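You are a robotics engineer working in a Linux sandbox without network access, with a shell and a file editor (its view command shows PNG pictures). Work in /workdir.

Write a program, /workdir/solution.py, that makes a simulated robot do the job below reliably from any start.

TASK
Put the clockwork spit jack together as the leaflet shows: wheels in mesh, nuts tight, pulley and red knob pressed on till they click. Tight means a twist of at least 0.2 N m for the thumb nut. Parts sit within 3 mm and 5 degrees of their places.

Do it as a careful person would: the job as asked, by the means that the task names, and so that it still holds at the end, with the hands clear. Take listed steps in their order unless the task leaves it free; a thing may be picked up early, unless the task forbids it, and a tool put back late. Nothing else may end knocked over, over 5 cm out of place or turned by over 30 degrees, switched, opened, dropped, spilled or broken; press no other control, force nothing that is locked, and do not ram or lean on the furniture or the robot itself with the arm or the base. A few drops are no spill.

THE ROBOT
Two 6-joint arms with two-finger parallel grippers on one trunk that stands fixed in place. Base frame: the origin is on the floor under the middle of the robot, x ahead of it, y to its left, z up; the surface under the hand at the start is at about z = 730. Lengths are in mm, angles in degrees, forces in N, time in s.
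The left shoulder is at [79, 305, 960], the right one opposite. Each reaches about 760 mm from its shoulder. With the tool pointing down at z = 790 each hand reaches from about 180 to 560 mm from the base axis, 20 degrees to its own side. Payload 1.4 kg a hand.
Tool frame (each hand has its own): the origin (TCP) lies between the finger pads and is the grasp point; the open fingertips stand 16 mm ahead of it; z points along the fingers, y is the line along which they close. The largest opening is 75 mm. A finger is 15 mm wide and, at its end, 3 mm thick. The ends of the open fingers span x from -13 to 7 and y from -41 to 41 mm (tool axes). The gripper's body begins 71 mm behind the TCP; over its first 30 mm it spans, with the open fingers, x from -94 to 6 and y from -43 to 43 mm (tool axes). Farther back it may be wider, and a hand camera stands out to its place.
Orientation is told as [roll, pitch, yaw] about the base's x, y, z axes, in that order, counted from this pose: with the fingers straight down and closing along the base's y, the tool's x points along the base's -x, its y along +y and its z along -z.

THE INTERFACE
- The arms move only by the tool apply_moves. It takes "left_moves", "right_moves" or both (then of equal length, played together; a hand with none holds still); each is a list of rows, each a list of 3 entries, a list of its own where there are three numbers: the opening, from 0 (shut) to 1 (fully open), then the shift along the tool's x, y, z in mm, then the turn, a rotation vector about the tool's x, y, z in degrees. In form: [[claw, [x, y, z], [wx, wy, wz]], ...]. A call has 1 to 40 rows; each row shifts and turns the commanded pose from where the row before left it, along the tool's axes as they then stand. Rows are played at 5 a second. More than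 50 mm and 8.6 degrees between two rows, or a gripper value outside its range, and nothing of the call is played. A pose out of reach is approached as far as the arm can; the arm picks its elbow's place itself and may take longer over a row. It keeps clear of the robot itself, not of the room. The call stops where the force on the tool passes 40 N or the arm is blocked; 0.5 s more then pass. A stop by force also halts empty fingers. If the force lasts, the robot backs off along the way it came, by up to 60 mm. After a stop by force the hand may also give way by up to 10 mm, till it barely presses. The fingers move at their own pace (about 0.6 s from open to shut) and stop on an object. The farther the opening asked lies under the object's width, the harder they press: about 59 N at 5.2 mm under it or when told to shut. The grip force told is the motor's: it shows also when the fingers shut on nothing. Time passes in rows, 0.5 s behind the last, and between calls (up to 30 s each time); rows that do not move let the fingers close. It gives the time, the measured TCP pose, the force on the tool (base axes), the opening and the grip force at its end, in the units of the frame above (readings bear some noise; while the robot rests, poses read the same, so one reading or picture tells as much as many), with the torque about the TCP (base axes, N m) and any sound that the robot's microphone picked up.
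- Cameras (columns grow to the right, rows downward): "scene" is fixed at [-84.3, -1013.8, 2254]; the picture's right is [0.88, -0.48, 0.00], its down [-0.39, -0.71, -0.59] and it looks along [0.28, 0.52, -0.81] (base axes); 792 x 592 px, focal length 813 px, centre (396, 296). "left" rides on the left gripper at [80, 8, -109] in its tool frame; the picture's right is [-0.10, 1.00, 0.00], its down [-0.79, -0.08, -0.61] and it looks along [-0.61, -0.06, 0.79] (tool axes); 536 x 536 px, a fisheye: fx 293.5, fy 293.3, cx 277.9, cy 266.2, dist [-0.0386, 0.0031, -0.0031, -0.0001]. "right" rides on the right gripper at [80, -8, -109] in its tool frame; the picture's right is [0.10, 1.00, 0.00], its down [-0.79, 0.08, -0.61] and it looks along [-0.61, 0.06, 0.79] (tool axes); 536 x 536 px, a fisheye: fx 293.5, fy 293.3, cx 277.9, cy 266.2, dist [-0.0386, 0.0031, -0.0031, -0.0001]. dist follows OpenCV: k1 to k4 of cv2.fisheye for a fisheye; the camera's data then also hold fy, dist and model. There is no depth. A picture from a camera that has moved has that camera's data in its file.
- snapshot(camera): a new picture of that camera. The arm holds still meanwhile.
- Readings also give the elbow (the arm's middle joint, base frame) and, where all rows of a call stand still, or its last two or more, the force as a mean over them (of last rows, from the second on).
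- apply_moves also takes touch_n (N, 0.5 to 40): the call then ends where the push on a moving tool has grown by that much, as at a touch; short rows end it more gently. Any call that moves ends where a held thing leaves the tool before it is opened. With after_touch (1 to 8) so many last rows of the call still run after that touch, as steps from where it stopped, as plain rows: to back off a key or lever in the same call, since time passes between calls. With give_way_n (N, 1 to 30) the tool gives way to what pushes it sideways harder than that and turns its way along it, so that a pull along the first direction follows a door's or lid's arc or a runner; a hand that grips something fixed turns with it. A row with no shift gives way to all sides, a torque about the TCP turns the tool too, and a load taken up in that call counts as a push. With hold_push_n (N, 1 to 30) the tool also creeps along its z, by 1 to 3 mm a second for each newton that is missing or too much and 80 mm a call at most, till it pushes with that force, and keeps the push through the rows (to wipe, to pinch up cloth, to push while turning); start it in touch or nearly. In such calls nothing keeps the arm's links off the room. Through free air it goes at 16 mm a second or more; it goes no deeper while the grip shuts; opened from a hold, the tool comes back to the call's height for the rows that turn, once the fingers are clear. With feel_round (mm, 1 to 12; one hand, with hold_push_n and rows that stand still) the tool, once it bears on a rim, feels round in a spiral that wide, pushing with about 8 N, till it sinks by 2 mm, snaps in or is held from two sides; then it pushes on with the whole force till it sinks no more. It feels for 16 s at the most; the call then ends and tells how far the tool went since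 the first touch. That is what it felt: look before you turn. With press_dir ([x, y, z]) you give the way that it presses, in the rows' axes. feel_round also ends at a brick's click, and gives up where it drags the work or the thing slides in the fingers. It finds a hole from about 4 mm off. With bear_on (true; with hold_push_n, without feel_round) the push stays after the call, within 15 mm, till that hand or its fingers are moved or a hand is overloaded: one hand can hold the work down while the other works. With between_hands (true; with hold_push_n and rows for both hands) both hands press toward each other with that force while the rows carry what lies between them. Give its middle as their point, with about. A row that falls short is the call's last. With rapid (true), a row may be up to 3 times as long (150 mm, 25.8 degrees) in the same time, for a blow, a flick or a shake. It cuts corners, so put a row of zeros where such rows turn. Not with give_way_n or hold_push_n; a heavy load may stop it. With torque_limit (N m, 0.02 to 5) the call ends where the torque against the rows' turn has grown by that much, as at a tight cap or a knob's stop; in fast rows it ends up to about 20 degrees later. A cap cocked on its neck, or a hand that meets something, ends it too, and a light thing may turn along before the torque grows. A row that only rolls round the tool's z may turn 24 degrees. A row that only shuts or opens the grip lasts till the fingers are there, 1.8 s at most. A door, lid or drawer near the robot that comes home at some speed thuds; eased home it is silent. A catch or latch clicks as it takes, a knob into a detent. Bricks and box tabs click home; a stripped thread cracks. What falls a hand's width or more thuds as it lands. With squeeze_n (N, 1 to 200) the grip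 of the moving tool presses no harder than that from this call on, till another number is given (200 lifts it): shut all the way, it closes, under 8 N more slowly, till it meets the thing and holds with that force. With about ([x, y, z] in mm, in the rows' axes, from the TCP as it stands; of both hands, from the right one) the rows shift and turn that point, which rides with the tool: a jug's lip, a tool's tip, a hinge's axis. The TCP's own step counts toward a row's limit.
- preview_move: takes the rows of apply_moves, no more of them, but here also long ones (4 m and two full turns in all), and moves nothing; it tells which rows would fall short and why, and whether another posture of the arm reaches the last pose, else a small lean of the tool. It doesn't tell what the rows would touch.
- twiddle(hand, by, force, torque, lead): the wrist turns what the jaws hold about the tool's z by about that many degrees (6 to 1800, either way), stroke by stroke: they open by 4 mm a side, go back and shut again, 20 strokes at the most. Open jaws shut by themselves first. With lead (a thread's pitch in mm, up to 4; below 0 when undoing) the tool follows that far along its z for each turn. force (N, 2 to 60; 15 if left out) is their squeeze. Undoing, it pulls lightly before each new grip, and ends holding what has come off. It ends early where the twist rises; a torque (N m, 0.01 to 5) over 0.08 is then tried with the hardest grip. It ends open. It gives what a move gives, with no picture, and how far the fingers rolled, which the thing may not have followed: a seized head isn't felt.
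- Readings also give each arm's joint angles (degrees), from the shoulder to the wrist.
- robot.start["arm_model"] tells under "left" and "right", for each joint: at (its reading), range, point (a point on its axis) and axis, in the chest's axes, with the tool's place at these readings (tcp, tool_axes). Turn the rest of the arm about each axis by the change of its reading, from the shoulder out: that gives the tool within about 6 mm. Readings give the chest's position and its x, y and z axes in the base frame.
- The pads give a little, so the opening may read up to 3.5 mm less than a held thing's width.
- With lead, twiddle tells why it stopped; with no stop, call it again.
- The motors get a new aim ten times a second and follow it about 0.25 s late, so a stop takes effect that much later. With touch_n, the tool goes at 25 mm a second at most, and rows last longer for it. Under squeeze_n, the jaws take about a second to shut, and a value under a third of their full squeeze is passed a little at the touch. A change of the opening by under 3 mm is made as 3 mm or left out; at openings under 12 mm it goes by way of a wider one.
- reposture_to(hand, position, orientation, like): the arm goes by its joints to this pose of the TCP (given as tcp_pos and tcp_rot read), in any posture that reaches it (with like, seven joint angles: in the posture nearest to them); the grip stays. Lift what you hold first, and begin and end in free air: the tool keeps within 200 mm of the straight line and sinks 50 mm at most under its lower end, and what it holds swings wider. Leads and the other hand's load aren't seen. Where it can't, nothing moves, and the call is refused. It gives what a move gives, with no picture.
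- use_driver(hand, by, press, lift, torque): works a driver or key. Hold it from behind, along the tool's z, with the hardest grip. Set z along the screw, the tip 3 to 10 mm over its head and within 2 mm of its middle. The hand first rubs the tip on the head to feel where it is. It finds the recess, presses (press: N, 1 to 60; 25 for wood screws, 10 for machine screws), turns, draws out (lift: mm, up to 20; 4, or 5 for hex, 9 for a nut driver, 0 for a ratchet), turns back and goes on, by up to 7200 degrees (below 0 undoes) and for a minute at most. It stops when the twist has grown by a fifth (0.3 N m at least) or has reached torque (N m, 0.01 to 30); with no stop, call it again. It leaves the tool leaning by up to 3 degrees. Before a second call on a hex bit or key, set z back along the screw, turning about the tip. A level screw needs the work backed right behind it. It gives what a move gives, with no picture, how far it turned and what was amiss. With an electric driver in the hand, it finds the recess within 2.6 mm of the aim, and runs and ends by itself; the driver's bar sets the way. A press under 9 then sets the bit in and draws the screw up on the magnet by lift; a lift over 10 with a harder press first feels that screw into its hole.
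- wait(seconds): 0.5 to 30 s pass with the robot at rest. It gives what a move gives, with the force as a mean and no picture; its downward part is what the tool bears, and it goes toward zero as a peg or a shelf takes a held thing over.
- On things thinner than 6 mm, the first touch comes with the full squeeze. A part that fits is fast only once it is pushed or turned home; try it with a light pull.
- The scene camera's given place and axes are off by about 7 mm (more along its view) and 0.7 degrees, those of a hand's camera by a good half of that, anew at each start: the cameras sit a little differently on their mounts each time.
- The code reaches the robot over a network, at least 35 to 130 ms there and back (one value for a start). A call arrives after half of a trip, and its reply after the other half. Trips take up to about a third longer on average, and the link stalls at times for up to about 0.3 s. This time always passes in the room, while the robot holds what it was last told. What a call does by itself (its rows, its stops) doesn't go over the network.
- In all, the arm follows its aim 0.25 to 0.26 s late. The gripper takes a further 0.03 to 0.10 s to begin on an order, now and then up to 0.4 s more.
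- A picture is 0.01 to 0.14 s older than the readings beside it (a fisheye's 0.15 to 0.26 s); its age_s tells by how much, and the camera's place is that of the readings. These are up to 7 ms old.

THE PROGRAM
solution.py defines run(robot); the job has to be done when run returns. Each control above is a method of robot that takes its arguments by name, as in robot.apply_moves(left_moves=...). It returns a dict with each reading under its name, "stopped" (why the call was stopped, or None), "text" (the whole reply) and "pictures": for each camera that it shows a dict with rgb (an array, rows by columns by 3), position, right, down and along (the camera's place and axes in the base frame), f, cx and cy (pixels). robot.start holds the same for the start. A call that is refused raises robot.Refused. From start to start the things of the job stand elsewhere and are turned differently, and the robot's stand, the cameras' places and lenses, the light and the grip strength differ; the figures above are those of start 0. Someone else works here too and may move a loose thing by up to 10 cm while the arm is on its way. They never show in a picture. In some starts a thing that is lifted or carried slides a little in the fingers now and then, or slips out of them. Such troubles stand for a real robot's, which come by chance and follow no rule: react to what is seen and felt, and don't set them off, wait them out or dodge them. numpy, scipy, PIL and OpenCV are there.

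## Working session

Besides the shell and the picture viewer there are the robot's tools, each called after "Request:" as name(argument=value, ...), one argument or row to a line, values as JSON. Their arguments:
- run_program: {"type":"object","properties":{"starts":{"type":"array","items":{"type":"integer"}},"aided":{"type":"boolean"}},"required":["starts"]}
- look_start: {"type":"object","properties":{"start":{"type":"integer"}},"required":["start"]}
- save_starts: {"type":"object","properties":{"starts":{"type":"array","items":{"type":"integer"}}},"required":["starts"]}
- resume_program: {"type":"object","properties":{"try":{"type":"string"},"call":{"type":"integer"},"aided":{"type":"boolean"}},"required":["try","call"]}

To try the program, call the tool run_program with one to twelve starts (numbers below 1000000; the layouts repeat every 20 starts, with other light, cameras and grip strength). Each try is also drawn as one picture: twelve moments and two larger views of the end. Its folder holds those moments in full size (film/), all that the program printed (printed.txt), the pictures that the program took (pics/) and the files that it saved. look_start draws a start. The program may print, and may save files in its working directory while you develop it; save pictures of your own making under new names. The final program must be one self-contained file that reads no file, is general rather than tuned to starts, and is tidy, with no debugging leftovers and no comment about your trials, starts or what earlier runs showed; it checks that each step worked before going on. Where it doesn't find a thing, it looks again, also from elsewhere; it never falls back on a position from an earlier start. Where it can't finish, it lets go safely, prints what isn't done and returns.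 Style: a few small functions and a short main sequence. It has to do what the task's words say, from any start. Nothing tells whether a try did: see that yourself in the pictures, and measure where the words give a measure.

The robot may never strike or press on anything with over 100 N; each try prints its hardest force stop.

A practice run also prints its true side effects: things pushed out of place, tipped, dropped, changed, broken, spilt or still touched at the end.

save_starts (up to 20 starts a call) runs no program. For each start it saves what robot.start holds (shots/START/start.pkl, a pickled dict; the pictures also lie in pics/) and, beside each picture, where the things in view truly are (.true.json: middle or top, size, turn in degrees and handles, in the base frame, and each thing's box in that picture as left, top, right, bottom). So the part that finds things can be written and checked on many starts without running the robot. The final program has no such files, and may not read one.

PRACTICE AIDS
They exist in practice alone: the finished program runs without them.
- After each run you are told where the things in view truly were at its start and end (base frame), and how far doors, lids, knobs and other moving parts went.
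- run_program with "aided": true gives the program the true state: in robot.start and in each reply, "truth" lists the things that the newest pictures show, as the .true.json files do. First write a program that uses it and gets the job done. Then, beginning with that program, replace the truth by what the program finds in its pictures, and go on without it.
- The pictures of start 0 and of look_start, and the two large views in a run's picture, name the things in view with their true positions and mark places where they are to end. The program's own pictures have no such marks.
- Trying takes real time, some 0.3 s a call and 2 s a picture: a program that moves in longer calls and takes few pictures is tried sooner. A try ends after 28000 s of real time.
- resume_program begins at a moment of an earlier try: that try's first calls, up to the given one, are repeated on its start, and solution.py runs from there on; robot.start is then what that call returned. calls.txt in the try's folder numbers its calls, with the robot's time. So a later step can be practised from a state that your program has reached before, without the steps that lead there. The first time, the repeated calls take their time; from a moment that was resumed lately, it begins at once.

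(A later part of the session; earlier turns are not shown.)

```bash
cd /workdir && cat src/05_head.py src/10_geometry.py src/20_shapes.py src/25_models.py src/27_kinds.py
```

```text
from collections import namedtuple
from contextlib import suppress
from functools import cache, cached_property
from itertools import product

import cv2
import numpy as np
from scipy.spatial.distance import cdist
from scipy.spatial.transform import Rotation

LENS_CIRCLE = 300
BRASS, STEEL, BLACK, BLUE, COPPER, BRONZE, BEECH, RED, FINGER, MAT, WOOD, PEG = range(12)
# ---------------------------------------------------------------- geometry

UP = np.array([0.0, 0.0, 1.0])


def unit(v):
    return v / np.maximum(np.linalg.norm(v, axis=-1, keepdims=True), 1e-12)


def turn(axis, degrees=1.0):
    """Rotation matrix for the rotation vector axis * degrees."""
    return cv2.Rodrigues(np.radians(np.asarray(axis, float) * degrees))[0]


def turn_of(R):
    """Rotation vector of a matrix, in degrees."""
    return Rotation.from_matrix(R[:3, :3]).as_rotvec(degrees=True)


def pose(p=(0, 0, 0), R=None):
    T = np.eye(4)
    T[:3, 3] = p
    if R is not None:
        T[:3, :3] = R
    return T


def inverse(T):
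    return pose(-T[:3, :3].T @ T[:3, 3], T[:3, :3].T)


def carry(T, points):
    return np.asarray(points, float) @ T[:3, :3].T + T[:3, 3]


def nudged(T, step, about=None):
    """T shifted by step[:3] (mm) and turned by step[3:] (degrees) about a point, all in outer axes."""
    about = T[:3, 3] if about is None else about
    R = turn(step[3:])
    return pose(about + step[:3] + R @ (T[:3, 3] - about), R @ T[:3, :3])


def gap(A, B):
    """The step that takes pose B to pose A."""
    return np.r_[A[:3, 3] - B[:3, 3], turn_of(A[:3, :3] @ B[:3, :3].T)]


def swing(a, b):
    """The least rotation that takes direction a to direction b."""
    axis = np.cross(a, b)
    angle = np.degrees(np.arctan2(np.linalg.norm(axis), a @ b))
    return turn(unit(axis if np.linalg.norm(axis) > 1e-9 else np.cross(a, [0.6, 0.8, 0.0])), angle)


def angle_between(a, b):
    return np.degrees(np.arccos(np.clip(unit(a) @ unit(b), -1, 1)))


def heading(v):
    return np.degrees(np.arctan2(v[1], v[0]))


def wrap(angle, period=360.0):
    return (angle + period / 2) % period - period / 2


def spin(axis, degrees, vectors):
    """Each vector turned about one unit axis by its own angle."""
    angle, vectors = np.radians(degrees)[..., None], np.asarray(vectors, float)
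    along = (vectors @ axis)[..., None] * axis
    return along + (vectors - along) * np.cos(angle) + np.cross(axis, vectors) * np.sin(angle)


def spun(axis, a, b):
    """The angles about a unit axis that take the vectors a toward the vectors b."""
    return np.degrees(np.arctan2(np.cross(a, b) @ axis, (a * b).sum(-1) - (a @ axis) * (b @ axis)))


def raised(T, height):
    return pose([0, 0, height]) @ T


def level(T, height):
    return pose([*T[:2, 3], height], turn(UP, heading(T[:3, 0])))


def lever(offset):
    """Takes a step about one point to the same step about a point that lies off it by offset."""
    A = np.eye(6)
    A[:3, 3:] = np.radians(np.cross(np.eye(3), offset)).T
    return A


def carry_all(poses, points):
    return points @ poses[:, :3, :3].transpose(0, 2, 1) + poses[:, None, :3, 3]
# ---------------------------------------------------------------- shapes of things

Piece = namedtuple("Piece", "edges sharp solids patches")    # an edge: its ends and the normals of both its faces


class Shape:
    """A rigid thing: edges that a camera may see, convex solids that hide what lies behind them, and a skin."""

    def __init__(self, *pieces):
        self.edges, self.sharp = np.concatenate([p.edges for p in pieces]), np.concatenate([p.sharp for p in pieces])
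        self.patches, solids = [q for p in pieces for q in p.patches], [s for p in pieces for s in p.solids]
        self.planes = np.concatenate([planes for planes, _ in solids])
        self.first = np.cumsum([0] + [len(planes) for planes, _ in solids[:-1]])
        self.stuff = np.array([stuff for _, stuff in solids])
        self.corners = self.edges[:, 0]
        self.middle = (self.corners.min(0) + self.corners.max(0)) / 2
        self.radius = np.linalg.norm(self.corners - self.middle, axis=1).max()

    def placed(self, T):
        """The thing as a piece of a larger one."""
        edges = self.edges @ T[:3, :3].T + np.outer([1, 1, 0, 0], T[:3, 3])
        solids = zip(np.split(self.planes * [1, 1, 1, -1] @ inverse(T) * [1, 1, 1, -1], self.first[1:]), self.stuff)
        return Piece(edges, self.sharp, list(solids), carry(T, self.patches))

    def distance(self, points):
        """About how far points in the thing's own axes lie outside it."""
        heights = self.planes[:, :3].astype(np.float32) @ points.T.astype(np.float32) - self.planes[:, 3:].astype(np.float32)
        return np.maximum.reduceat(heights, self.first).min(0)

    @cache
    def skin(self, spacing):
        """Points all over the surface, about so far apart."""
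        def between(a, b):
            return np.linspace(a, b, int(np.linalg.norm(b - a, axis=-1).max() / spacing) + 2)

        points = np.concatenate([self.corners, *[between(*between(*patch).transpose(1, 0, 2)).reshape(-1, 3) for patch in self.patches]])
        return points[np.unique(np.round(points / spacing) @ [1, 2e3, 4e6], return_index=True)[1]].astype(np.float32)

    def outline(self, T, eye, spacing):
        """Points and directions along the edges that face the eye, about one to each spacing."""
        a, b, n1, n2 = self.edges.transpose(1, 0, 2)
        look = carry(inverse(T), eye) - a
        one, two = (look * n1).sum(1) > 0, (look * n2).sum(1) > 0
        shown = (one != two) | (self.sharp & one)
        a, step = a[shown], (b - a)[shown]
        ends = np.cumsum(np.linalg.norm(np.cross(step, unit(look[shown])), axis=1))
        at = np.arange(spacing / 2, ends[-1], spacing)
        i = np.searchsorted(ends, at)
        share = 1 - (ends[i] - at) / np.diff(np.r_[0, ends])[i]
        return carry(T, a[i] + step[i] * share[:, None]), unit(step[i]) @ T[:3, :3].T

    def cast(self, T, eye, rays):
        """How far each ray from the eye goes till it meets the thing (inf if never), and the stuff it meets."""
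        eye, rays = carry(inverse(T), eye), rays @ T[:3, :3]
        depth, stuff = np.full(len(rays), np.inf), np.full(len(rays), -1)
        near = np.linalg.norm(np.cross(rays, self.middle - eye), axis=1) < self.radius
        if near.any():
            rate = (self.planes[:, :3] @ rays[near].T).astype(np.float32) + np.float32(1e-9)
            reach = (self.planes[:, 3] - self.planes[:, :3] @ eye).astype(np.float32)[:, None] / rate
            enter = np.maximum.reduceat(np.where(rate < 0, reach, 0), self.first)
            leave = np.minimum.reduceat(np.where(rate > 0, reach, np.inf), self.first)
            enter[enter >= leave] = np.inf
            depth[near] = enter.min(0)
            stuff[near] = np.where(np.isfinite(depth[near]), self.stuff[enter.argmin(0)], -1)
        return depth, stuff


def stack(rings, stuff, solid=True):
    """A piece whose skin runs through rings of points, from below to above, each counter-clockwise."""
    rings = np.asarray(rings, float)
    beside = np.roll(rings, -1, 1)
    sides = unit(np.cross(beside[1:] - rings[:-1], rings[1:] - beside[:-1]))
    lids = [unit(np.cross(r, np.roll(r, -1, 0)).sum(0)) for r in rings]
    faces = np.concatenate([[np.tile(-lids[0], (rings.shape[1], 1))], sides, [np.tile(lids[-1], (rings.shape[1], 1))]])
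    edges = np.concatenate([np.stack([rings, beside, faces[:-1], faces[1:]], 2).reshape(-1, 4, 3),
                            np.stack([rings[:-1], rings[1:], np.roll(sides, 1, 1), sides], 2).reshape(-1, 4, 3)])
    solids = []
    for k in range(len(sides) if solid else 0):
        if (rings[k + 1].mean(0) - rings[k].mean(0)) @ lids[k] > 0.05:
            normals = np.vstack([sides[k], -lids[k], lids[k + 1]])
            solids.append((np.c_[normals, (rings[k:k + 2].reshape(-1, 3) @ normals.T).max(0)], stuff))
    closed = np.concatenate([0 * rings[:1] + rings[0].mean(0), rings, 0 * rings[:1] + rings[-1].mean(0)])
    pairs = np.stack([closed, np.roll(closed, -1, 1)], 2)
    return Piece(edges, (edges[:, 2] * edges[:, 3]).sum(1) < 0.6, solids, np.stack([pairs[:-1], pairs[1:]], 2).reshape(-1, 2, 2, 3))


def lathe(profile, stuff, at=(0, 0), T=np.eye(4), sides=20, solid=True):
    """A round piece about an upright axis; the profile lists radius, height, radius, height and so on."""
    angles = (np.arange(sides) + 0.5) * 2 * np.pi / sides
    ring = np.c_[np.cos(angles), np.sin(angles), 0 * angles] / np.cos(np.pi / sides) ** 0.7
    return stack([carry(T, ring * r + [*at, z]) for r, z in np.reshape(profile, (-1, 2))], stuff, solid)


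def slab(polygon, low, high, stuff, T=np.eye(4)):
    return stack([carry(T, [[x, y, z] for x, y in polygon]) for z in (low, high)], stuff)


def block(x0, x1, y0, y1, low, high, stuff, T=np.eye(4)):
    return slab([(x0, y0), (x1, y0), (x1, y1), (x0, y1)], low, high, stuff, T)


def hole(radius, z, at=(0, 0), facing=1, sides=20):
    """The rim of a bore in a face that looks up (facing 1) or down (-1)."""
    edges = lathe([radius, z, radius, z + 1], 0, at, sides=sides).edges[:sides]
    edges[:, 2:] = facing * UP
    return Piece(edges, np.ones(sides, bool), [], [])


def rounded(piece):
    """A piece whose creases don't show."""
    return piece._replace(sharp=piece.sharp & False)


def unseen(piece):
    """A piece that takes up room, but whose edges are too ragged to look for."""
    return rounded(piece)._replace(edges=piece.edges * [[1], [1], [0], [0]])


def ring(major, minor, T, stuff):
    """A ring about T's z axis."""
    section = [[major + minor * np.cos(a), 0, -minor * np.sin(a)] for a in np.arange(8) * np.pi / 4]
    return rounded(stack([carry(T @ pose(R=turn(UP, angle)), section) for angle in range(0, 361, 24)], stuff))
TABLE_TOP, MAT_TOP = 730.0, 742.0
TABLE_HALF = np.array([355, 590])    # how far the table goes from the mat's middle
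PLATE = 13.0    # height of the frame's plate top over its feet
STUDS = [(-88.0, 40.0), (-88.0, -40.0), (90.0, 0.0)]
ARBOR, PINS = (-52.8, 0.0), [(-12.6, 9.2), (18.5, -6.9), (47.1, 5.1)]

FRAME = Shape(rounded(block(-107.8, 107.8, -57.8, 57.8, PLATE - 4.2, PLATE, BLACK)), block(-25.2, 49.6, -51.4, -37.8, PLATE, PLATE + 0.3, BRASS),
              *[lathe([2.7, PLATE, 2.7, 85.5, 1.3, 87.2], STEEL, at, sides=12) for at in STUDS],
              *[lathe([3, PLATE, 3, 58.2, 1.6, 60.6], STEEL, at, sides=12) for at in PINS],
              lathe([4, PLATE, 4, 75.3], STEEL, ARBOR, sides=12), block(ARBOR[0] - 3, ARBOR[0] + 3, -3, 3, 75.3, 95, STEEL))
MAT_SHAPE = Shape(rounded(block(-124.5, 124.5, -443.7, 443.7, -12, 0, MAT)))
LEAFLET = Shape(stack([[[x, y, z] for x, y in [(front, -500), (300, -500), (300, 500), (front, 500)]] for front, z in ((160, 0), (250, 300))], MAT))
PLATFORM = Shape(block(140, 164, -440, 440, 800, 895, BLACK))    # the front of the robot's own
DECK = PLATE + 56 + 4.9    # height of the bridge's top
PAWL_PIN, BELL_POST = (-80.1, -8.1), (44.5, 0.0)
ON_EDGE = turn([1, 0, 0], 90)


def wheel(inner, root, tip, low, high):
    return [lathe([root, low, root, high], BRASS, sides=28), hole(inner, high), unseen(lathe([tip, low + 1, tip, high - 1], BRASS, solid=False))]


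def saw(tip, root, height):
    outline = [radius * turn(UP, 30 * k + lead)[:, 0] for k in range(12) for radius, lead in ((root, -1), (tip, 0))]
    return stack([np.add(outline, z * UP) for z in (0, height)], BLUE, solid=False)


BARREL = Shape(lathe([26.3, 0, 26.3, 18], BLUE, sides=28), lathe([29.4, 18, 29.4, 23.5], BRASS, sides=28), lathe([8, 23.5, 8, 55], STEEL),
               hole(4, 55), unseen(lathe([34, 19, 34, 23], BRASS, solid=False)))
LARGE_WHEEL = Shape(lathe([6.3, 0, 6.3, 27], STEEL), unseen(lathe([10.5, 18, 10.5, 24], STEEL)), *wheel(19, 23.3, 28, 27, 31),
                    lathe([7.8, 31, 7.8, 55], BRASS), lathe([4.9, 55, 4.9, 69, 3.6, 71], STEEL))
SMALL_WHEEL = Shape(lathe([6.3, 0, 6.3, 34], STEEL), unseen(lathe([10.5, 26, 10.5, 32], STEEL)), *wheel(15, 19.3, 24, 34, 38),
                    lathe([7.8, 38, 7.8, 55], BRASS))
FLY = Shape(lathe([6.2, 0, 6.2, 43], STEEL), unseen(lathe([10.5, 33, 10.5, 40], STEEL)), lathe([6.2, 43, 6.2, 55], BRASS),
            block(6.2, 21.2, -0.9, 0.9, 43, 55, COPPER), block(-21.2, -6.2, -0.9, 0.9, 43, 55, COPPER))
PILLAR = Shape(lathe([7.9, 0, 7.9, 5, 6.3, 7, 6.3, 14, 7.6, 28, 6.3, 42, 6.3, 49, 7.9, 51, 7.9, 56], STEEL), hole(3.3, 56), hole(3.3, 0, facing=-1))
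BRIDGE = Shape(block(-102, -72.1, -51.8, 51.8, 0, 4.9, BRASS), block(-72.1, 104.3, -18.4, 18.9, 0, 4.9, BRASS),
               *[hole(3.5, 4.9, at) for at in STUDS], hole(4.5, 4.9, ARBOR), hole(5.9, 4.9, PINS[0]),
               lathe([2.5, 4.9, 2.5, 16.5, 1.3, 18], STEEL, PAWL_PIN, sides=12), lathe([4.8, 4.9, 4.8, 26.2], STEEL, BELL_POST, sides=12),
               lathe([2.9, 26.2, 2.9, 43.5, 1.5, 45.2], STEEL, BELL_POST, sides=12))
NUT = Shape(lathe([6, 0, 6, 4], BRASS), lathe([12.6, 4, 12.6, 15], BRASS), hole(3, 15), hole(3, 0, facing=-1))
RATCHET = Shape(saw(15.8, 13.2, 9), unseen(lathe([13, 0, 13, 9], BLUE)), hole(3.7, 9, sides=4), hole(3.7, 0, facing=-1, sides=4))
PAWL = Shape(lathe([6, 0, 6, 9], STEEL), slab([(4, -4), (22.3, -1.5), (22.3, 1.5), (4, 4)], 0, 9, STEEL), hole(2.9, 9), hole(2.9, 0, facing=-1))
KEY = Shape(lathe([6.2, 0, 6.2, 20, 4, 24], BLACK), *[ring(9, 2.3, pose([x, 0, 31.2], ON_EDGE), BLACK) for x in (-11.1, 11.1)])
PULLEY = Shape(lathe([15.1, 0, 15.1, 1.2, 10.5, 6.5, 15.1, 11.8, 15.1, 13], BEECH, sides=24), hole(5, 0, facing=-1))
BELL = Shape(lathe([24.7, 0, 24.2, 5, 22.7, 10, 19, 15, 12.5, 18.5, 7.9, 19.6], BRONZE, sides=28), lathe([7.9, 19.6, 7.9, 30.4], BRONZE), hole(3.1, 30.4))
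KNOB = Shape(lathe([6.6, 0, 6.6, 12, 4.4, 14.8, 1.8, 15.7], RED), hole(3, 0, facing=-1))

# A finger from root to tip: height along the tool's z, far and near side (x), inner and outer face (y).
FINGER_RINGS = [(-63.7, -75, 8.5, 5.0, 23.6), (-51.2, -54.5, 9.2, 1.8, 21.7), (-12.6, -26, 8.0, 0.4, 6.7), (9, -8, 7.5, 0, 3.3),
                (16, -2.8, 6.8, 0, 2.5)]
PALM = Shape(block(-100, 12, -66, 66, -130, -61, FINGER))
WRIST = Shape(block(-96, 9, -62, 62, -105, -61, FINGER), lathe([45, -260, 45, -105], FINGER, (-44, 0), sides=8),
              block(0, 70, -20, 20, -150, -115, FINGER), block(62, 106, -28, 28, -140, -95, FINGER))


@cache
def fingers(opening, margin=0.0):
    """Both fingers in the tool's axes, thicker by a margin on all sides."""
    return Shape(*[stack([[[x, side * (opening / 2 + y), z + margin * (z > 0)]
                           for x, y in [(far - margin, inner - margin), (near + margin, inner - margin),
                                        (near + margin, outer + margin), (far - margin, outer + margin)][::side]]
                          for z, far, near, inner, outer in FINGER_RINGS], FINGER) for side in (1, -1)])
# ---------------------------------------------------------------- the parts, and how they can be held

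Grasp = namedtuple("Grasp", "T width flaw")    # the tool's pose in the part's axes, the width held, and what speaks against it
Hold = namedtuple("Hold", "low high width floor azimuths at", defaults=(0, [0], (0, 0)))    # an upright band that the pads may take
PAD_POINTS = np.array([[2.0, 0, 11], [0, 0, 7], [-1, 0, 2]])
FINGERS_DOWN = np.diag([-1.0, 1.0, -1.0])
ROUND = range(0, 360, 10)


def leaning(azimuth, pitch):
    """The tool's axes with the fingers pointing so far off straight down, toward the azimuth."""
    return turn(UP, azimuth) @ turn([0, 1, 0], -pitch) @ FINGERS_DOWN


class Kind:
    """A sort of part. Spins are the turns about its axis that change nothing."""

    def __init__(self, name, shape, weight, holds, spins=ROUND, lying=False):
        self.name, self.shape, self.weight, self.holds, self.lying = name, shape, weight, holds, lying
        self.spins = np.array([pose(R=turn(UP, angle)) for angle in spins])

    def nearest(self, T, like):
        """T at the spin that comes nearest to another pose."""
        M = inverse(T) @ like
        angle, period = np.degrees(np.arctan2(M[1, 0] - M[0, 1], M[0, 0] + M[1, 1])), 360 / len(self.spins)
        return T @ pose(R=turn(UP, angle if len(self.spins) == len(ROUND) else round(angle / period) * period))

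    @cached_property
    def grasps(self):
        found = []
        for (rank, hold), pitch, pad in product(enumerate(self.holds), range(-140, 141, 10) if self.weight < 3 else range(-20, 61, 10), PAD_POINTS):
            R, middle = leaning(0, pitch), (hold.low + hold.high) / 2
            heights = (fingers(0).corners - pad) @ R[2]
            height = max(middle, hold.floor + 2 - heights.min()) if abs(pitch) <= 90 else min(middle, hold.high - 2 - heights.max())
            line = pad + np.outer(np.arange(hold.low, hold.high, 0.5) - height, R[2])
            contact = 0.5 * (fingers(0).distance(line + [0, 1, 0]) < 0).sum()
            for azimuth in hold.azimuths if contact >= 4 else []:
                T = pose([*hold.at, height], leaning(azimuth, pitch)) @ pose(-pad)
                skin = carry(inverse(T), self.shape.skin(2.5 if self.weight < 3 else 5.0))
                if fingers(round(hold.width) + 5).distance(skin).min() > 1 and WRIST.distance(skin).min() > 5:
                    found.append(Grasp(T, hold.width, 0.3 * rank + 6 / contact + pad[2] / 20))
        return found


frame = Kind("frame", FRAME, 12.3, [Hold(28, 58, 6, 22, ROUND[::2], PINS[0])], [0])
barrel = Kind("spring barrel", BARREL, 2.0, [Hold(34, 55, 16, 26)])
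large_wheel = Kind("large wheel", LARGE_WHEEL, 1.0, [Hold(37, 55, 15.6, 33), Hold(55, 69, 9.8, 55)])
small_wheel = Kind("small wheel", SMALL_WHEEL, 0.7, [Hold(38, 55, 15.6, 39)])
fly = Kind("fly", FLY, 0.5, [Hold(43, 55, 12.4, 43.5, (0, 180))], (0, 180))
pillar = Kind("pillar", PILLAR, 0.5, [Hold(28, 56, 15.6), Hold(49, 56, 15.8), Hold(22, 34, 15.2)], lying=True)
bridge = Kind("bridge", BRIDGE, 3.0, [Hold(0, 4.9, 37.3, -12, (0, 180), (-22, 0.2)), Hold(4.9, 26.2, 9.6, 5, ROUND[::2], BELL_POST)], [0])
nut = Kind("thumb nut", NUT, 0.4, [Hold(4, 15, 25.2, 1)], lying=True)
ratchet = Kind("ratchet", RATCHET, 0.3, [Hold(0, 9, 31.6, 0, (0, 30, 60))], range(0, 360, 90), lying=True)
pawl = Kind("pawl", PAWL, 0.1, [Hold(0, 9, 12, 0, (0, 180, 20, 200, -20, 160, 40, 220))], [0])
key = Kind("key", KEY, 0.3, [Hold(25, 38, 4.6, 25, (0, 180)), Hold(0, 20, 12.4, 0, (0, 180))], (0, 180))
pulley = Kind("pulley", PULLEY, 0.1, [Hold(0, 13, 30.2)], lying=True)
bell = Kind("bell", BELL, 0.8, [Hold(19.6, 30.4, 15.8, 19.5)])
knob = Kind("red knob", KNOB, 0.05, [Hold(0, 12, 13.2)], lying=True)
KINDS = [frame, barrel, large_wheel, small_wheel, fly, pillar, bridge, nut, ratchet, pawl, key, pulley, bell, knob]

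Seat = namedtuple("Seat", "kind at height lead yaws", defaults=[[0]])    # in the frame's axes; lead is the length of its peg
SEATS = [Seat(barrel, ARBOR, PLATE, 82), Seat(large_wheel, PINS[0], PLATE, 47.6), Seat(small_wheel, PINS[1], PLATE, 47.6),
         Seat(fly, PINS[2], PLATE, 47.6, range(0, 180, 15)), *[Seat(pillar, at, PLATE, 74.2) for at in STUDS],
         Seat(bridge, (0, 0), DECK - 4.9, 26), *[Seat(nut, at, DECK, 13.3) for at in STUDS],
         Seat(ratchet, ARBOR, DECK, 21.1), Seat(pawl, PAWL_PIN, DECK, 13.1, [-25]), Seat(key, ARBOR, DECK + 9, 12.1),
         Seat(pulley, PINS[0], DECK + 1, 9.1), Seat(bell, BELL_POST, DECK + 3, 19), Seat(knob, BELL_POST, DECK + 33.4, 7)]
```

```bash
cd /workdir && cat src/30_views.py src/40_arm.py src/50_fit.py src/55_calib.py
```

```text
# ---------------------------------------------------------------- pictures

class View:
    """A picture with the pose T of its camera; masks are the things that ride with the camera."""

    def __init__(self, picture, T=None):
        self.rgb = picture["rgb"]
        self.focal = np.array([picture["f"], picture.get("fy", picture["f"])])
        self.centre = np.array([picture["cx"], picture["cy"]])
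        self.dist = picture.get("dist")
        axes = np.array([picture["right"], picture["down"], picture["along"]]).T
        self.told = pose(picture["position"], Rotation.from_matrix(axes).as_matrix())
        self.T = self.told if T is None else T
        self.masks = []

    @cached_property
    def slopes(self):
        """Squared colour slope at each pixel, as a vector at twice the slope's angle."""
        soft = cv2.GaussianBlur(self.rgb.astype(np.float32), (0, 0), 0.6)
        gx, gy = (cv2.Scharr(soft, -1, *way, scale=1 / 32) for way in ((1, 0), (0, 1)))
        return np.dstack([(gx * gx - gy * gy).mean(2), 2 * (gx * gy).mean(2)])

    @property
    def eye(self):
        return self.T[:3, 3]

    def stretch(self, angle):
        return np.polyval([*self.dist[::-1], 1], angle * angle)

    def project(self, points):
        v = (points - self.eye) @ self.T[:3, :3]
        if self.dist is None:
            return v[..., :2] / v[..., 2:] * self.focal + self.centre
        side = np.maximum(np.hypot(v[..., 0], v[..., 1]), 1e-9)
        angle = np.minimum(np.arctan2(side, v[..., 2]), 1.5)
        return v[..., :2] * (angle * self.stretch(angle) / side)[..., None] * self.focal + self.centre

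    def rays(self, pixels):
        flat = (pixels - self.centre) / self.focal
        if self.dist is None:
            return unit(np.concatenate([flat, np.ones_like(flat[..., :1])], -1)) @ self.T[:3, :3].T
        angle = bent = np.maximum(np.linalg.norm(flat, axis=-1, keepdims=True), 1e-9)
        for _ in range(5):
            angle = bent / self.stretch(angle)
        return np.concatenate([flat * np.sin(angle) / bent, np.cos(angle)], -1) @ self.T[:3, :3].T

    def inside(self, pixels, border=4):
        ok = ((pixels > border) & (pixels < np.array(self.rgb.shape[1::-1]) - border)).all(-1)
        return ok if self.dist is None else ok & (np.linalg.norm(pixels - self.centre, axis=-1) < LENS_CIRCLE - border)

    def sees(self, points, blockers=()):
        """Which points are in the picture and not behind one of the blockers, which are (shape, pose) pairs."""
        ok = self.inside(self.project(points))
        far = np.linalg.norm(points - self.eye, axis=1)
        rays = (points - self.eye) / far[:, None]
        for shape, T in [(s, self.T @ M) for s, M in self.masks] + list(blockers):
            ok[ok] = shape.cast(T, self.eye, rays[ok])[0] > far[ok] - 0.8
        return ok

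    def trace(self, shape, T, blockers=(), spacing=3.0):
        """Points on the visible edges of a thing, their pixels, the normals there, and the pixels moved per mm."""
        size = np.linalg.norm(carry(T, shape.middle) - self.eye) / self.focal[0]
        points, along = shape.outline(T, self.eye, spacing * size)
        ok = self.sees(points, [(shape, T), *blockers])
        points, along = points[ok], along[ok]
        pixels = self.project(points)
        rates = self.project(points + 0.01 * np.eye(3)[:, None]) * 100 - pixels * 100
        normals = unit(np.einsum("kni,nk->ni", rates, along))[:, ::-1] * [1, -1]
        return points, pixels, normals, np.einsum("kni,ni->nk", rates, normals)

    def edges_near(self, pixels, normals, reach):
        """Along each normal: the offsets in pixels of like-turned edges, and how clear they are (0 to 1)."""
        steps = np.arange(-reach - 1, reach + 2.0)
        slopes = sample(self.slopes, pixels[:, None] + normals[:, None] * steps[:, None])
        twice = np.c_[normals[:, 0] ** 2 - normals[:, 1] ** 2, 2 * normals[:, 0] * normals[:, 1]]
        across = np.sqrt(np.maximum(2 * np.einsum("nsi,ni->ns", slopes, twice) - np.linalg.norm(slopes, axis=2), 0))
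        before, here, after = across[:, :-2], across[:, 1:-1], across[:, 2:]
        peak = (here > before) & (here >= after)
        shift = 0.5 * (before - after) / np.minimum(before + after - 2 * here, -1e-6)
        return steps[1:-1] + np.where(peak, shift, 0), np.where(peak, here ** 2 / (here ** 2 + 4.0 ** 2), 0)

    def pull(self, shape, T, blockers, blur, about=None):
        """Normal equations for the step that lays a thing's edges on the picture's, and how many found one."""
        points, pixels, normals, rates = self.trace(shape, T, blockers)
        if len(points) < 4:
            return np.zeros((6, 6)), np.zeros(6), 0.0, 0
        offsets, clear = self.edges_near(pixels, normals, int(3 * blur + 1))
        odds = clear * np.exp(-0.5 * (offsets / blur) ** 2)
        weight = odds.sum(1) / (odds.sum(1) + 0.25)
        miss = (odds * offsets).sum(1) / (odds.sum(1) + 1e-9)
        J = np.c_[rates, np.radians(np.cross(points - (T[:3, 3] if about is None else about), rates))]
        scaled = J.T * weight / (2 * blur) ** 2
        return scaled @ J, scaled @ miss, odds.max(1).sum(), len(points)


def sample(image, pixels):
    return cv2.remap(image, pixels.astype(np.float32), None, cv2.INTER_LINEAR, borderMode=cv2.BORDER_REPLICATE)
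# ---------------------------------------------------------------- the arms

JOINTS = [0, 1, 3, 4, 5, 6]
FRICTION = np.array([0.35, 0.95, 0.45, 0.45, 0.4, 0.45])    # degrees that a joint trails its command
PLAY = np.array([0.2, 0.05, 0.0, 0.0, 0.06, 0.03])          # degrees that a link trails its motor
SAG = np.array([0.0, 0.055, 0.06, 0.35, 0.45, 0.0])         # degrees that a joint gives to each N m
STIFFNESS = np.radians([80, 80, 80, 10, 10, 10])            # N m for each degree that a joint is off its command
STRETCH = 16    # degrees that the elbow stays bent


class Stuck(Exception):
    """A step that cannot be done as things stand."""


class Arm:
    """One arm, steered by true poses: fault holds its joint offsets and its camera's place on the mount."""

    def __init__(self, robot, side):
        self.robot, self.side = robot, side
        model, chest = robot.start["arm_model"][side], robot.start["chest position"]
        self.zero, self.limits = np.array(model["at"])[JOINTS], np.array(model["range"])[JOINTS]
        self.pivots, self.axes = np.array(model["point"])[JOINTS] + chest, unit(np.array(model["axis"])[JOINTS])
        self.tip = pose(np.add(model["tcp"], chest), Rotation.from_matrix(np.transpose(model["tool_axes"])).as_matrix())
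        self.base = self.pivots[0]
        self.fault, self.slack, self.q, self.claw = np.zeros(12), np.zeros(6), self.zero, 1.0
        self.load = np.zeros(3), np.zeros(3)    # a force that the hand exerts, and the point of the tool where it acts
        self.note(robot.start)
        self.slack, self.lead, self.bias, self.aim = np.zeros(6), np.zeros(6), np.zeros(6), self.q
        self.picture = robot.start["pictures"][side]
        self.lens = inverse(self.chain(self.q)[0]) @ View(self.picture).told

    @property
    def joints(self):
        return self.q + self.slack

    @property
    def empty(self):
        return self.width < 1.5

    def chain(self, q):
        """The tool's pose at these joint angles, with each joint's axis and a point on it."""
        R, shift, axes, pivots = np.eye(3), np.zeros(3), np.zeros((6, 3)), np.zeros((6, 3))
        for i, angle in enumerate(np.radians(q - self.zero)):
            axes[i], pivots[i] = R @ self.axes[i], R @ self.pivots[i] + shift
            R = R @ cv2.Rodrigues(self.axes[i] * angle)[0]
            shift = pivots[i] - R @ self.pivots[i]
        return pose(shift, R) @ self.tip, axes, pivots

    def rates(self, q, point=None):
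        """The tool's pose, and how a point riding with it shifts and turns for a degree of each joint."""
        T, axes, pivots = self.chain(q)
        return T, np.vstack([np.radians(np.cross(axes, (T[:3, 3] if point is None else point) - pivots)).T, axes.T])

    def bend(self, q, fault):
        """How much farther the joints truly stand than they read."""
        T, axes, pivots = self.chain(q)
        middles = np.vstack([pivots[:1], (pivots[1:-1] + pivots[2:]) / 2, [carry(T, [-40, 0, -90])]])
        weights = np.triu(np.tile([0, 1.4, 1.0, 0.45, 0.4, 0.7], (6, 1))) * 9.81e-3
        arms = weights @ middles - weights.sum(1)[:, None] * pivots
        return fault[:6] + SAG * (axes[:, 1] * arms[:, 0] - axes[:, 0] * arms[:, 1])

    def tool(self, q=None, fault=None):
        q = self.joints if q is None else q
        return self.chain(q + self.bend(q, self.fault if fault is None else fault))[0]

    def mount(self, fault=None):
        return nudged(self.lens, (self.fault if fault is None else fault)[6:])

    def joints_for(self, poses):
        """The joint angles at which the chain ends in each of the poses."""
        (e1, n, _, _, e5, e6), (p1, p2, p3, p4, p5, p6) = self.axes, self.pivots
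        wrist, M = p6 + e6 * ((p5 - p6) @ e6), poses @ inverse(self.tip)
        goal = M[:, :3, :3] @ wrist + M[:, :3, 3]
        yaw = spun(e1, wrist - p1, goal - p1)
        goal, ahead, aside = (spin(e1, -yaw, v) for v in (goal - p1, M[:, :3, :3] @ e6, M[:, :3, :3] @ e5))
        pitch = spun(n, e5, np.cross(n, ahead) * np.sign(np.cross(n, e6) @ e5))
        lean = spun(e5, e6, spin(n, -pitch, ahead))
        roll = spun(e6, e5, spin(e5, -lean, spin(n, -pitch, aside)))
        upper, fore, span = (v - (v @ n)[..., None] * n for v in (p3 - p2, p4 - p3, goal + p1 - p2 - spin(n, pitch, wrist - p4)))
        cosine = ((span ** 2).sum(1) - upper @ upper - fore @ fore) / (2 * np.linalg.norm(upper) * np.linalg.norm(fore))
        elbow = np.degrees(np.arccos(np.clip(cosine, -1, 1))) * np.sign(spun(n, upper, fore)) - spun(n, upper, fore)
        shoulder = spun(n, upper + spin(n, elbow, fore), span)
        return wrap(self.zero + np.c_[yaw, shoulder, elbow, pitch - shoulder - elbow, lean, roll])

    def ease(self, poses):
        """By how many degrees the joints keep off their limits at each of these true poses."""
        q = self.joints_for(poses) - self.fault[:6] - SAG * [0, 5, 3, 1, 0, 0]
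        return np.minimum(q - self.limits[:, 0] - [0, 0, STRETCH, 0, 0, 0], self.limits[:, 1] - q).min(1)

    def solve(self, T):
        """The readings at which the tool truly stands at T."""
        if self.ease(T[None])[0] < 0:
            raise Stuck("a pose is out of reach")
        q = self.joints_for(T[None])[0]
        here, J = self.rates(q)
        q = q + np.linalg.solve(J.T @ J + 0.01 * np.eye(6), J.T @ gap(T, here))
        return q - self.bend(q, self.fault)

    def note(self, reply):
        """Takes in the readings of a reply."""
        self.reply = reply
        read = pose(reply[self.side + "_tcp_pos"],
                    Rotation.from_euler("xyz", reply[self.side + "_tcp_rot"], degrees=True).as_matrix() @ FINGERS_DOWN)
        rough = np.array(reply[self.side + "_joint angles"])[JOINTS]
        here, J = self.rates(rough)
        self.shift_to(rough + np.linalg.solve(J.T @ J + np.eye(6), J.T @ gap(read, here)))
        self.width = reply[self.side + "_gripper_width"]
        self.force = np.array(reply[self.side + "_wrist_force"])

    def shift_to(self, q):
        self.slack = np.clip(self.slack - (q - self.q), -PLAY, PLAY)
        self.q = q

    def play(self, aims, claw=None, **options):
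        """Commands these joint angles one after the other; gives why the arm stopped, if it did."""
        self.claw = self.claw if claw is None else claw
        rows, last = [], self.chain(self.aim)[0]
        for T in (self.chain(q)[0] for q in aims):
            step = gap(T, last)
            count = int(max(np.linalg.norm(step[:3]) / 48, np.linalg.norm(step[3:]) / 8.2)) + 1
            for _ in range(count):
                rows.append([self.claw, *((step.reshape(2, 3) / count) @ last[:3, :3]).tolist()])
                last = nudged(last, step / count)
        for first in range(0, len(rows), 40):
            self.note(self.robot.apply_moves(**{self.side + "_moves": rows[first:first + 40]}, **options))
            if self.reply["stopped"]:
                break
        self.aim = self.q if self.reply["stopped"] else aims[-1]
        return self.reply["stopped"]

    def effort(self, q):
        """How far the command has to lie beyond the joints for the hand to exert its force."""
        force, point = self.load
        T, axes, pivots = self.chain(q)
        return np.cross(axes, carry(T, point) - pivots) @ force / 1000 / STIFFNESS

    def follow(self, path, claw=None, free=False, **options):
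        """Leads the links along a path of joint angles, each command ahead by the joint's friction; in free air it learns from the miss."""
        here, lead, aims = self.joints, self.lead, []
        for q in path:
            way = np.clip((q - here) / 0.08, -1, 1)
            lead = lead * (1 - np.abs(way)) + way * (FRICTION + PLAY)
            aims.append(q + lead + self.bias + self.effort(q))
            here = q
        self.lead, stopped = lead, self.play(aims, claw, **options)
        if free and not stopped:
            self.bias = np.clip(self.bias + 0.4 * (here - self.joints), -3, 3)
        return stopped

    def line(self, T, step=30.0, start=None, about=np.zeros(3)):
        """Joint angles along the way to T on which a point of the tool goes straight."""
        here, T = (X @ pose(about) for X in (self.tool() if start is None else start, T))
        way = gap(T, here)
        count = int(max(np.linalg.norm(way[:3]), 5 * np.linalg.norm(way[3:])) / step) + 1
        return [self.solve(nudged(here, way * k / count) @ pose(-about)) for k in range(1, count + 1)]

    def move(self, T, step=30.0, claw=None, **options):
        return self.follow(self.line(T, step), claw, **options)

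    def settle(self, T, within=0.5, about=np.zeros(3), tries=4):
        """Repeats the command till a point of the tool rests near its place; gives what is still missing."""
        for k in range(tries + 1):
            miss = carry(T, about) - carry(self.tool(), about)
            if k == tries or np.linalg.norm(miss * [1, 1, 0.5]) < within:
                return miss
            self.follow([self.solve(T)] * 2, free=True)

    def grip(self, opening, **options):
        """Sets the fingers' opening (mm) with the arm at rest."""
        self.play([self.aim], float(np.clip(opening / 75, 0, 1)), **options)

    def look(self):
        return self.own(View(self.robot.snapshot(camera=self.side)["pictures"][self.side]), self.joints, self.width)

    def imagine(self, T):
        """The view from a pose of the tool, to tell what it would show."""
        view = self.own(View(self.picture), self.joints, 75)
        view.T = T @ self.mount()
        return view

    def own(self, view, q, width):
        """Places a view that this arm took at the given readings."""
        view.arm, view.q, view.width, view.T = self, q, width, self.tool(q) @ self.mount()
        view.masks = [(shape, inverse(self.mount())) for shape in (PALM, fingers(round(width), 0.7))]
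        return view
# ---------------------------------------------------------------- fitting

LOOSE = np.array([20, 20, 20, 10, 10, 10.0])


def fit(shape, T, views, spread=LOOSE, blurs=(4, 3, 2, 1.5, 1, 1, 0.7), blockers=()):
    """Lays a thing's edges on those in the views, from a guess that is good to spread (mm and degrees).

    Gives the pose, the share of its edges that were found, and the information on the pose."""
    guess, trust = T, np.diag(1 / np.square(spread)) if np.ndim(spread) == 1 else spread
    for blur in blurs:
        H, g, found, count = (sum(x) for x in zip(*[v.pull(shape, T, blockers, blur) for v in views]))
        T = nudged(T, np.linalg.solve(H + trust, g + trust @ gap(guess, T)))
    return T, found / max(count, 20), H


def trust_about(T, about, spread):
    """The information on a pose T whose doubts are given at another pose, in the axes of that one."""
    A = np.kron(np.eye(2), about[:3, :3].T) @ lever(about[:3, 3] - T[:3, 3])
    return A.T / np.square(spread) @ A


def top_view(view, low, high, z, size):
    """The picture as it lies on a level plane, with x along rows and y along columns; and the plane's points."""
    grid = np.stack(np.meshgrid(np.arange(low[0], high[0], size), np.arange(low[1], high[1], size), [z], indexing="ij"), -1)[:, :, 0]
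    return sample(view.rgb, view.project(grid)), grid
# ---------------------------------------------------------------- calibration

FAULT_SPREAD = np.array([1.0, 0.8, 0.8, 2.5, 2.0, 2.5, 3.0, 3.0, 4.5, 0.45, 0.45, 0.45])
WOBBLE = np.array([0.5, 0.5, 0.5, 0.08, 0.08, 0.08])    # of a calibrated camera's pose


def find_mount(arm, views):
    """Finds the camera's place on its mount from the fingers, which the views show at several openings."""
    trust, best = np.diag(FAULT_SPREAD[6:] ** -2), (0, None, None)
    for offset in [np.zeros(3), *np.eye(3) * 5, *np.eye(3) * -5]:
        T = pose(offset)
        for blur in (4, 3, 2, 1.5, 1, 0.7):
            pulls = []
            for view in views:
                view.T, view.masks = arm.lens, []
                pulls.append(view.pull(fingers(round(view.width)), T, [(PALM, T)], blur))
            H, g, found, _ = (sum(x) for x in zip(*pulls))
            A = lever(arm.lens[:3, 3])
            T = nudged(T, np.linalg.solve(H / 4 + A.T @ trust @ A, g / 4 - A.T @ trust @ A @ gap(T, np.eye(4))))
        best = max(best, (found, gap(inverse(T) @ arm.lens, arm.lens), np.linalg.inv(A).T @ H @ np.linalg.inv(A) / 4), key=lambda b: b[0])
    arm.fault[6:], arm.mount_seen = best[1], best[1:]


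def find_frame(view):
    """The frame's pose from its black plate, with no guess to start from; and how well it fits."""
    picture, grid = top_view(view, (150, -520), (860, 520), MAT_TOP + PLATE, 3.0)
    shown = view.sees(grid.reshape(-1, 3)).reshape(grid.shape[:2])
    dark = (picture.max(2) < 0.42 * np.percentile(picture.max(2)[shown], 85)) & shown
    dark = cv2.morphologyEx(dark.astype(np.uint8), cv2.MORPH_CLOSE, np.ones((3, 3)))
    dark = cv2.morphologyEx(dark, cv2.MORPH_OPEN, cv2.getStructuringElement(cv2.MORPH_ELLIPSE, (7, 7)))
    best = (None, 0.0, None)
    for contour in cv2.findContours(dark, cv2.RETR_EXTERNAL, cv2.CHAIN_APPROX_SIMPLE)[0]:
        box = cv2.boxPoints(cv2.minAreaRect(contour))[:, ::-1] * 3.0 + grid[0, 0, :2]
        short, long = sorted(np.diff(box[:3], axis=0), key=np.linalg.norm)
        if 170 < np.linalg.norm(long) < 270 and 85 < np.linalg.norm(short) < 155:
            for yaw in heading(long) + np.array([0, 180]):
                guess = pose([*box.mean(0), MAT_TOP], turn(UP, yaw))
                tried = fit(FRAME, guess, [view], np.array([20, 20, 20, 4, 4, 6]), (6, 5, 4, 3, 3, 2, 2, 1.5, 1, 1, 0.7))
                best = max(best, tried, key=lambda b: b[1])
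    return best


def calibrate(arms, sightings):
    """Finds each arm's fault and the frame's pose from sightings: (view, the frame in its camera's axes, information)."""
    first = sightings[0][0].T @ sightings[0][1]
    x = np.r_[np.concatenate([arm.fault for arm in arms]), first[:2, 3], heading(first[:3, 0])]
    for _ in range(6):
        frame = pose([*x[-3:-1], MAT_TOP], turn(UP, x[-1]))
        H = np.diag(np.r_[np.tile(FAULT_SPREAD ** -2, len(arms)), 0, 0, 0])
        g, misses = -H @ x, []
        for k, arm in enumerate(arms):
            arm.fault, mount = x[12 * k:12 * k + 12], slice(12 * k + 6, 12 * k + 12)
            H[mount, mount] += arm.mount_seen[1]
            g[mount] += arm.mount_seen[1] @ (arm.mount_seen[0] - x[mount])
        for view, seen, information in sightings:
            arm, k = view.arm, 12 * arms.index(view.arm)
            arm.own(view, view.q, view.width)
            A, J = lever(frame[:3, 3] - view.eye), np.zeros((6, len(x)))
            tool, J[:, k:k + 6] = arm.rates(view.q + arm.bend(view.q, arm.fault), frame[:3, 3])
            J[:, k + 6:k + 12], J[[0, 1, 5], [-3, -2, -1]] = A @ np.kron(np.eye(2), tool[:3, :3]), -1
            weight = np.linalg.inv(np.linalg.inv(information + 1e-4 * np.eye(6)) + A * WOBBLE ** 2 @ A.T)
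            miss = gap(frame, view.T @ seen)
            misses.append(miss @ weight @ miss)
            weight /= 1 + misses[-1] / max(15, 2 * np.median(misses)) if _ else 1
            H, g = H + J.T @ weight @ J, g + J.T @ weight @ miss
        x = x + np.linalg.solve(H, g)
    return frame, np.array(misses), np.sqrt(np.diag(np.linalg.inv(H)))


def sight(view, guesses):
    """A sighting of the frame in one view from the best of the guesses, and how well it fits."""
    T, score, information = max((fit(FRAME, T, [view], np.array([3, 3, 3, 1, 1, 1.0]), (2, 1.5, 1, 1, 0.7, 0.7)) for T in guesses), key=lambda b: b[1])
    return (view, inverse(view.T) @ T, information), score
```

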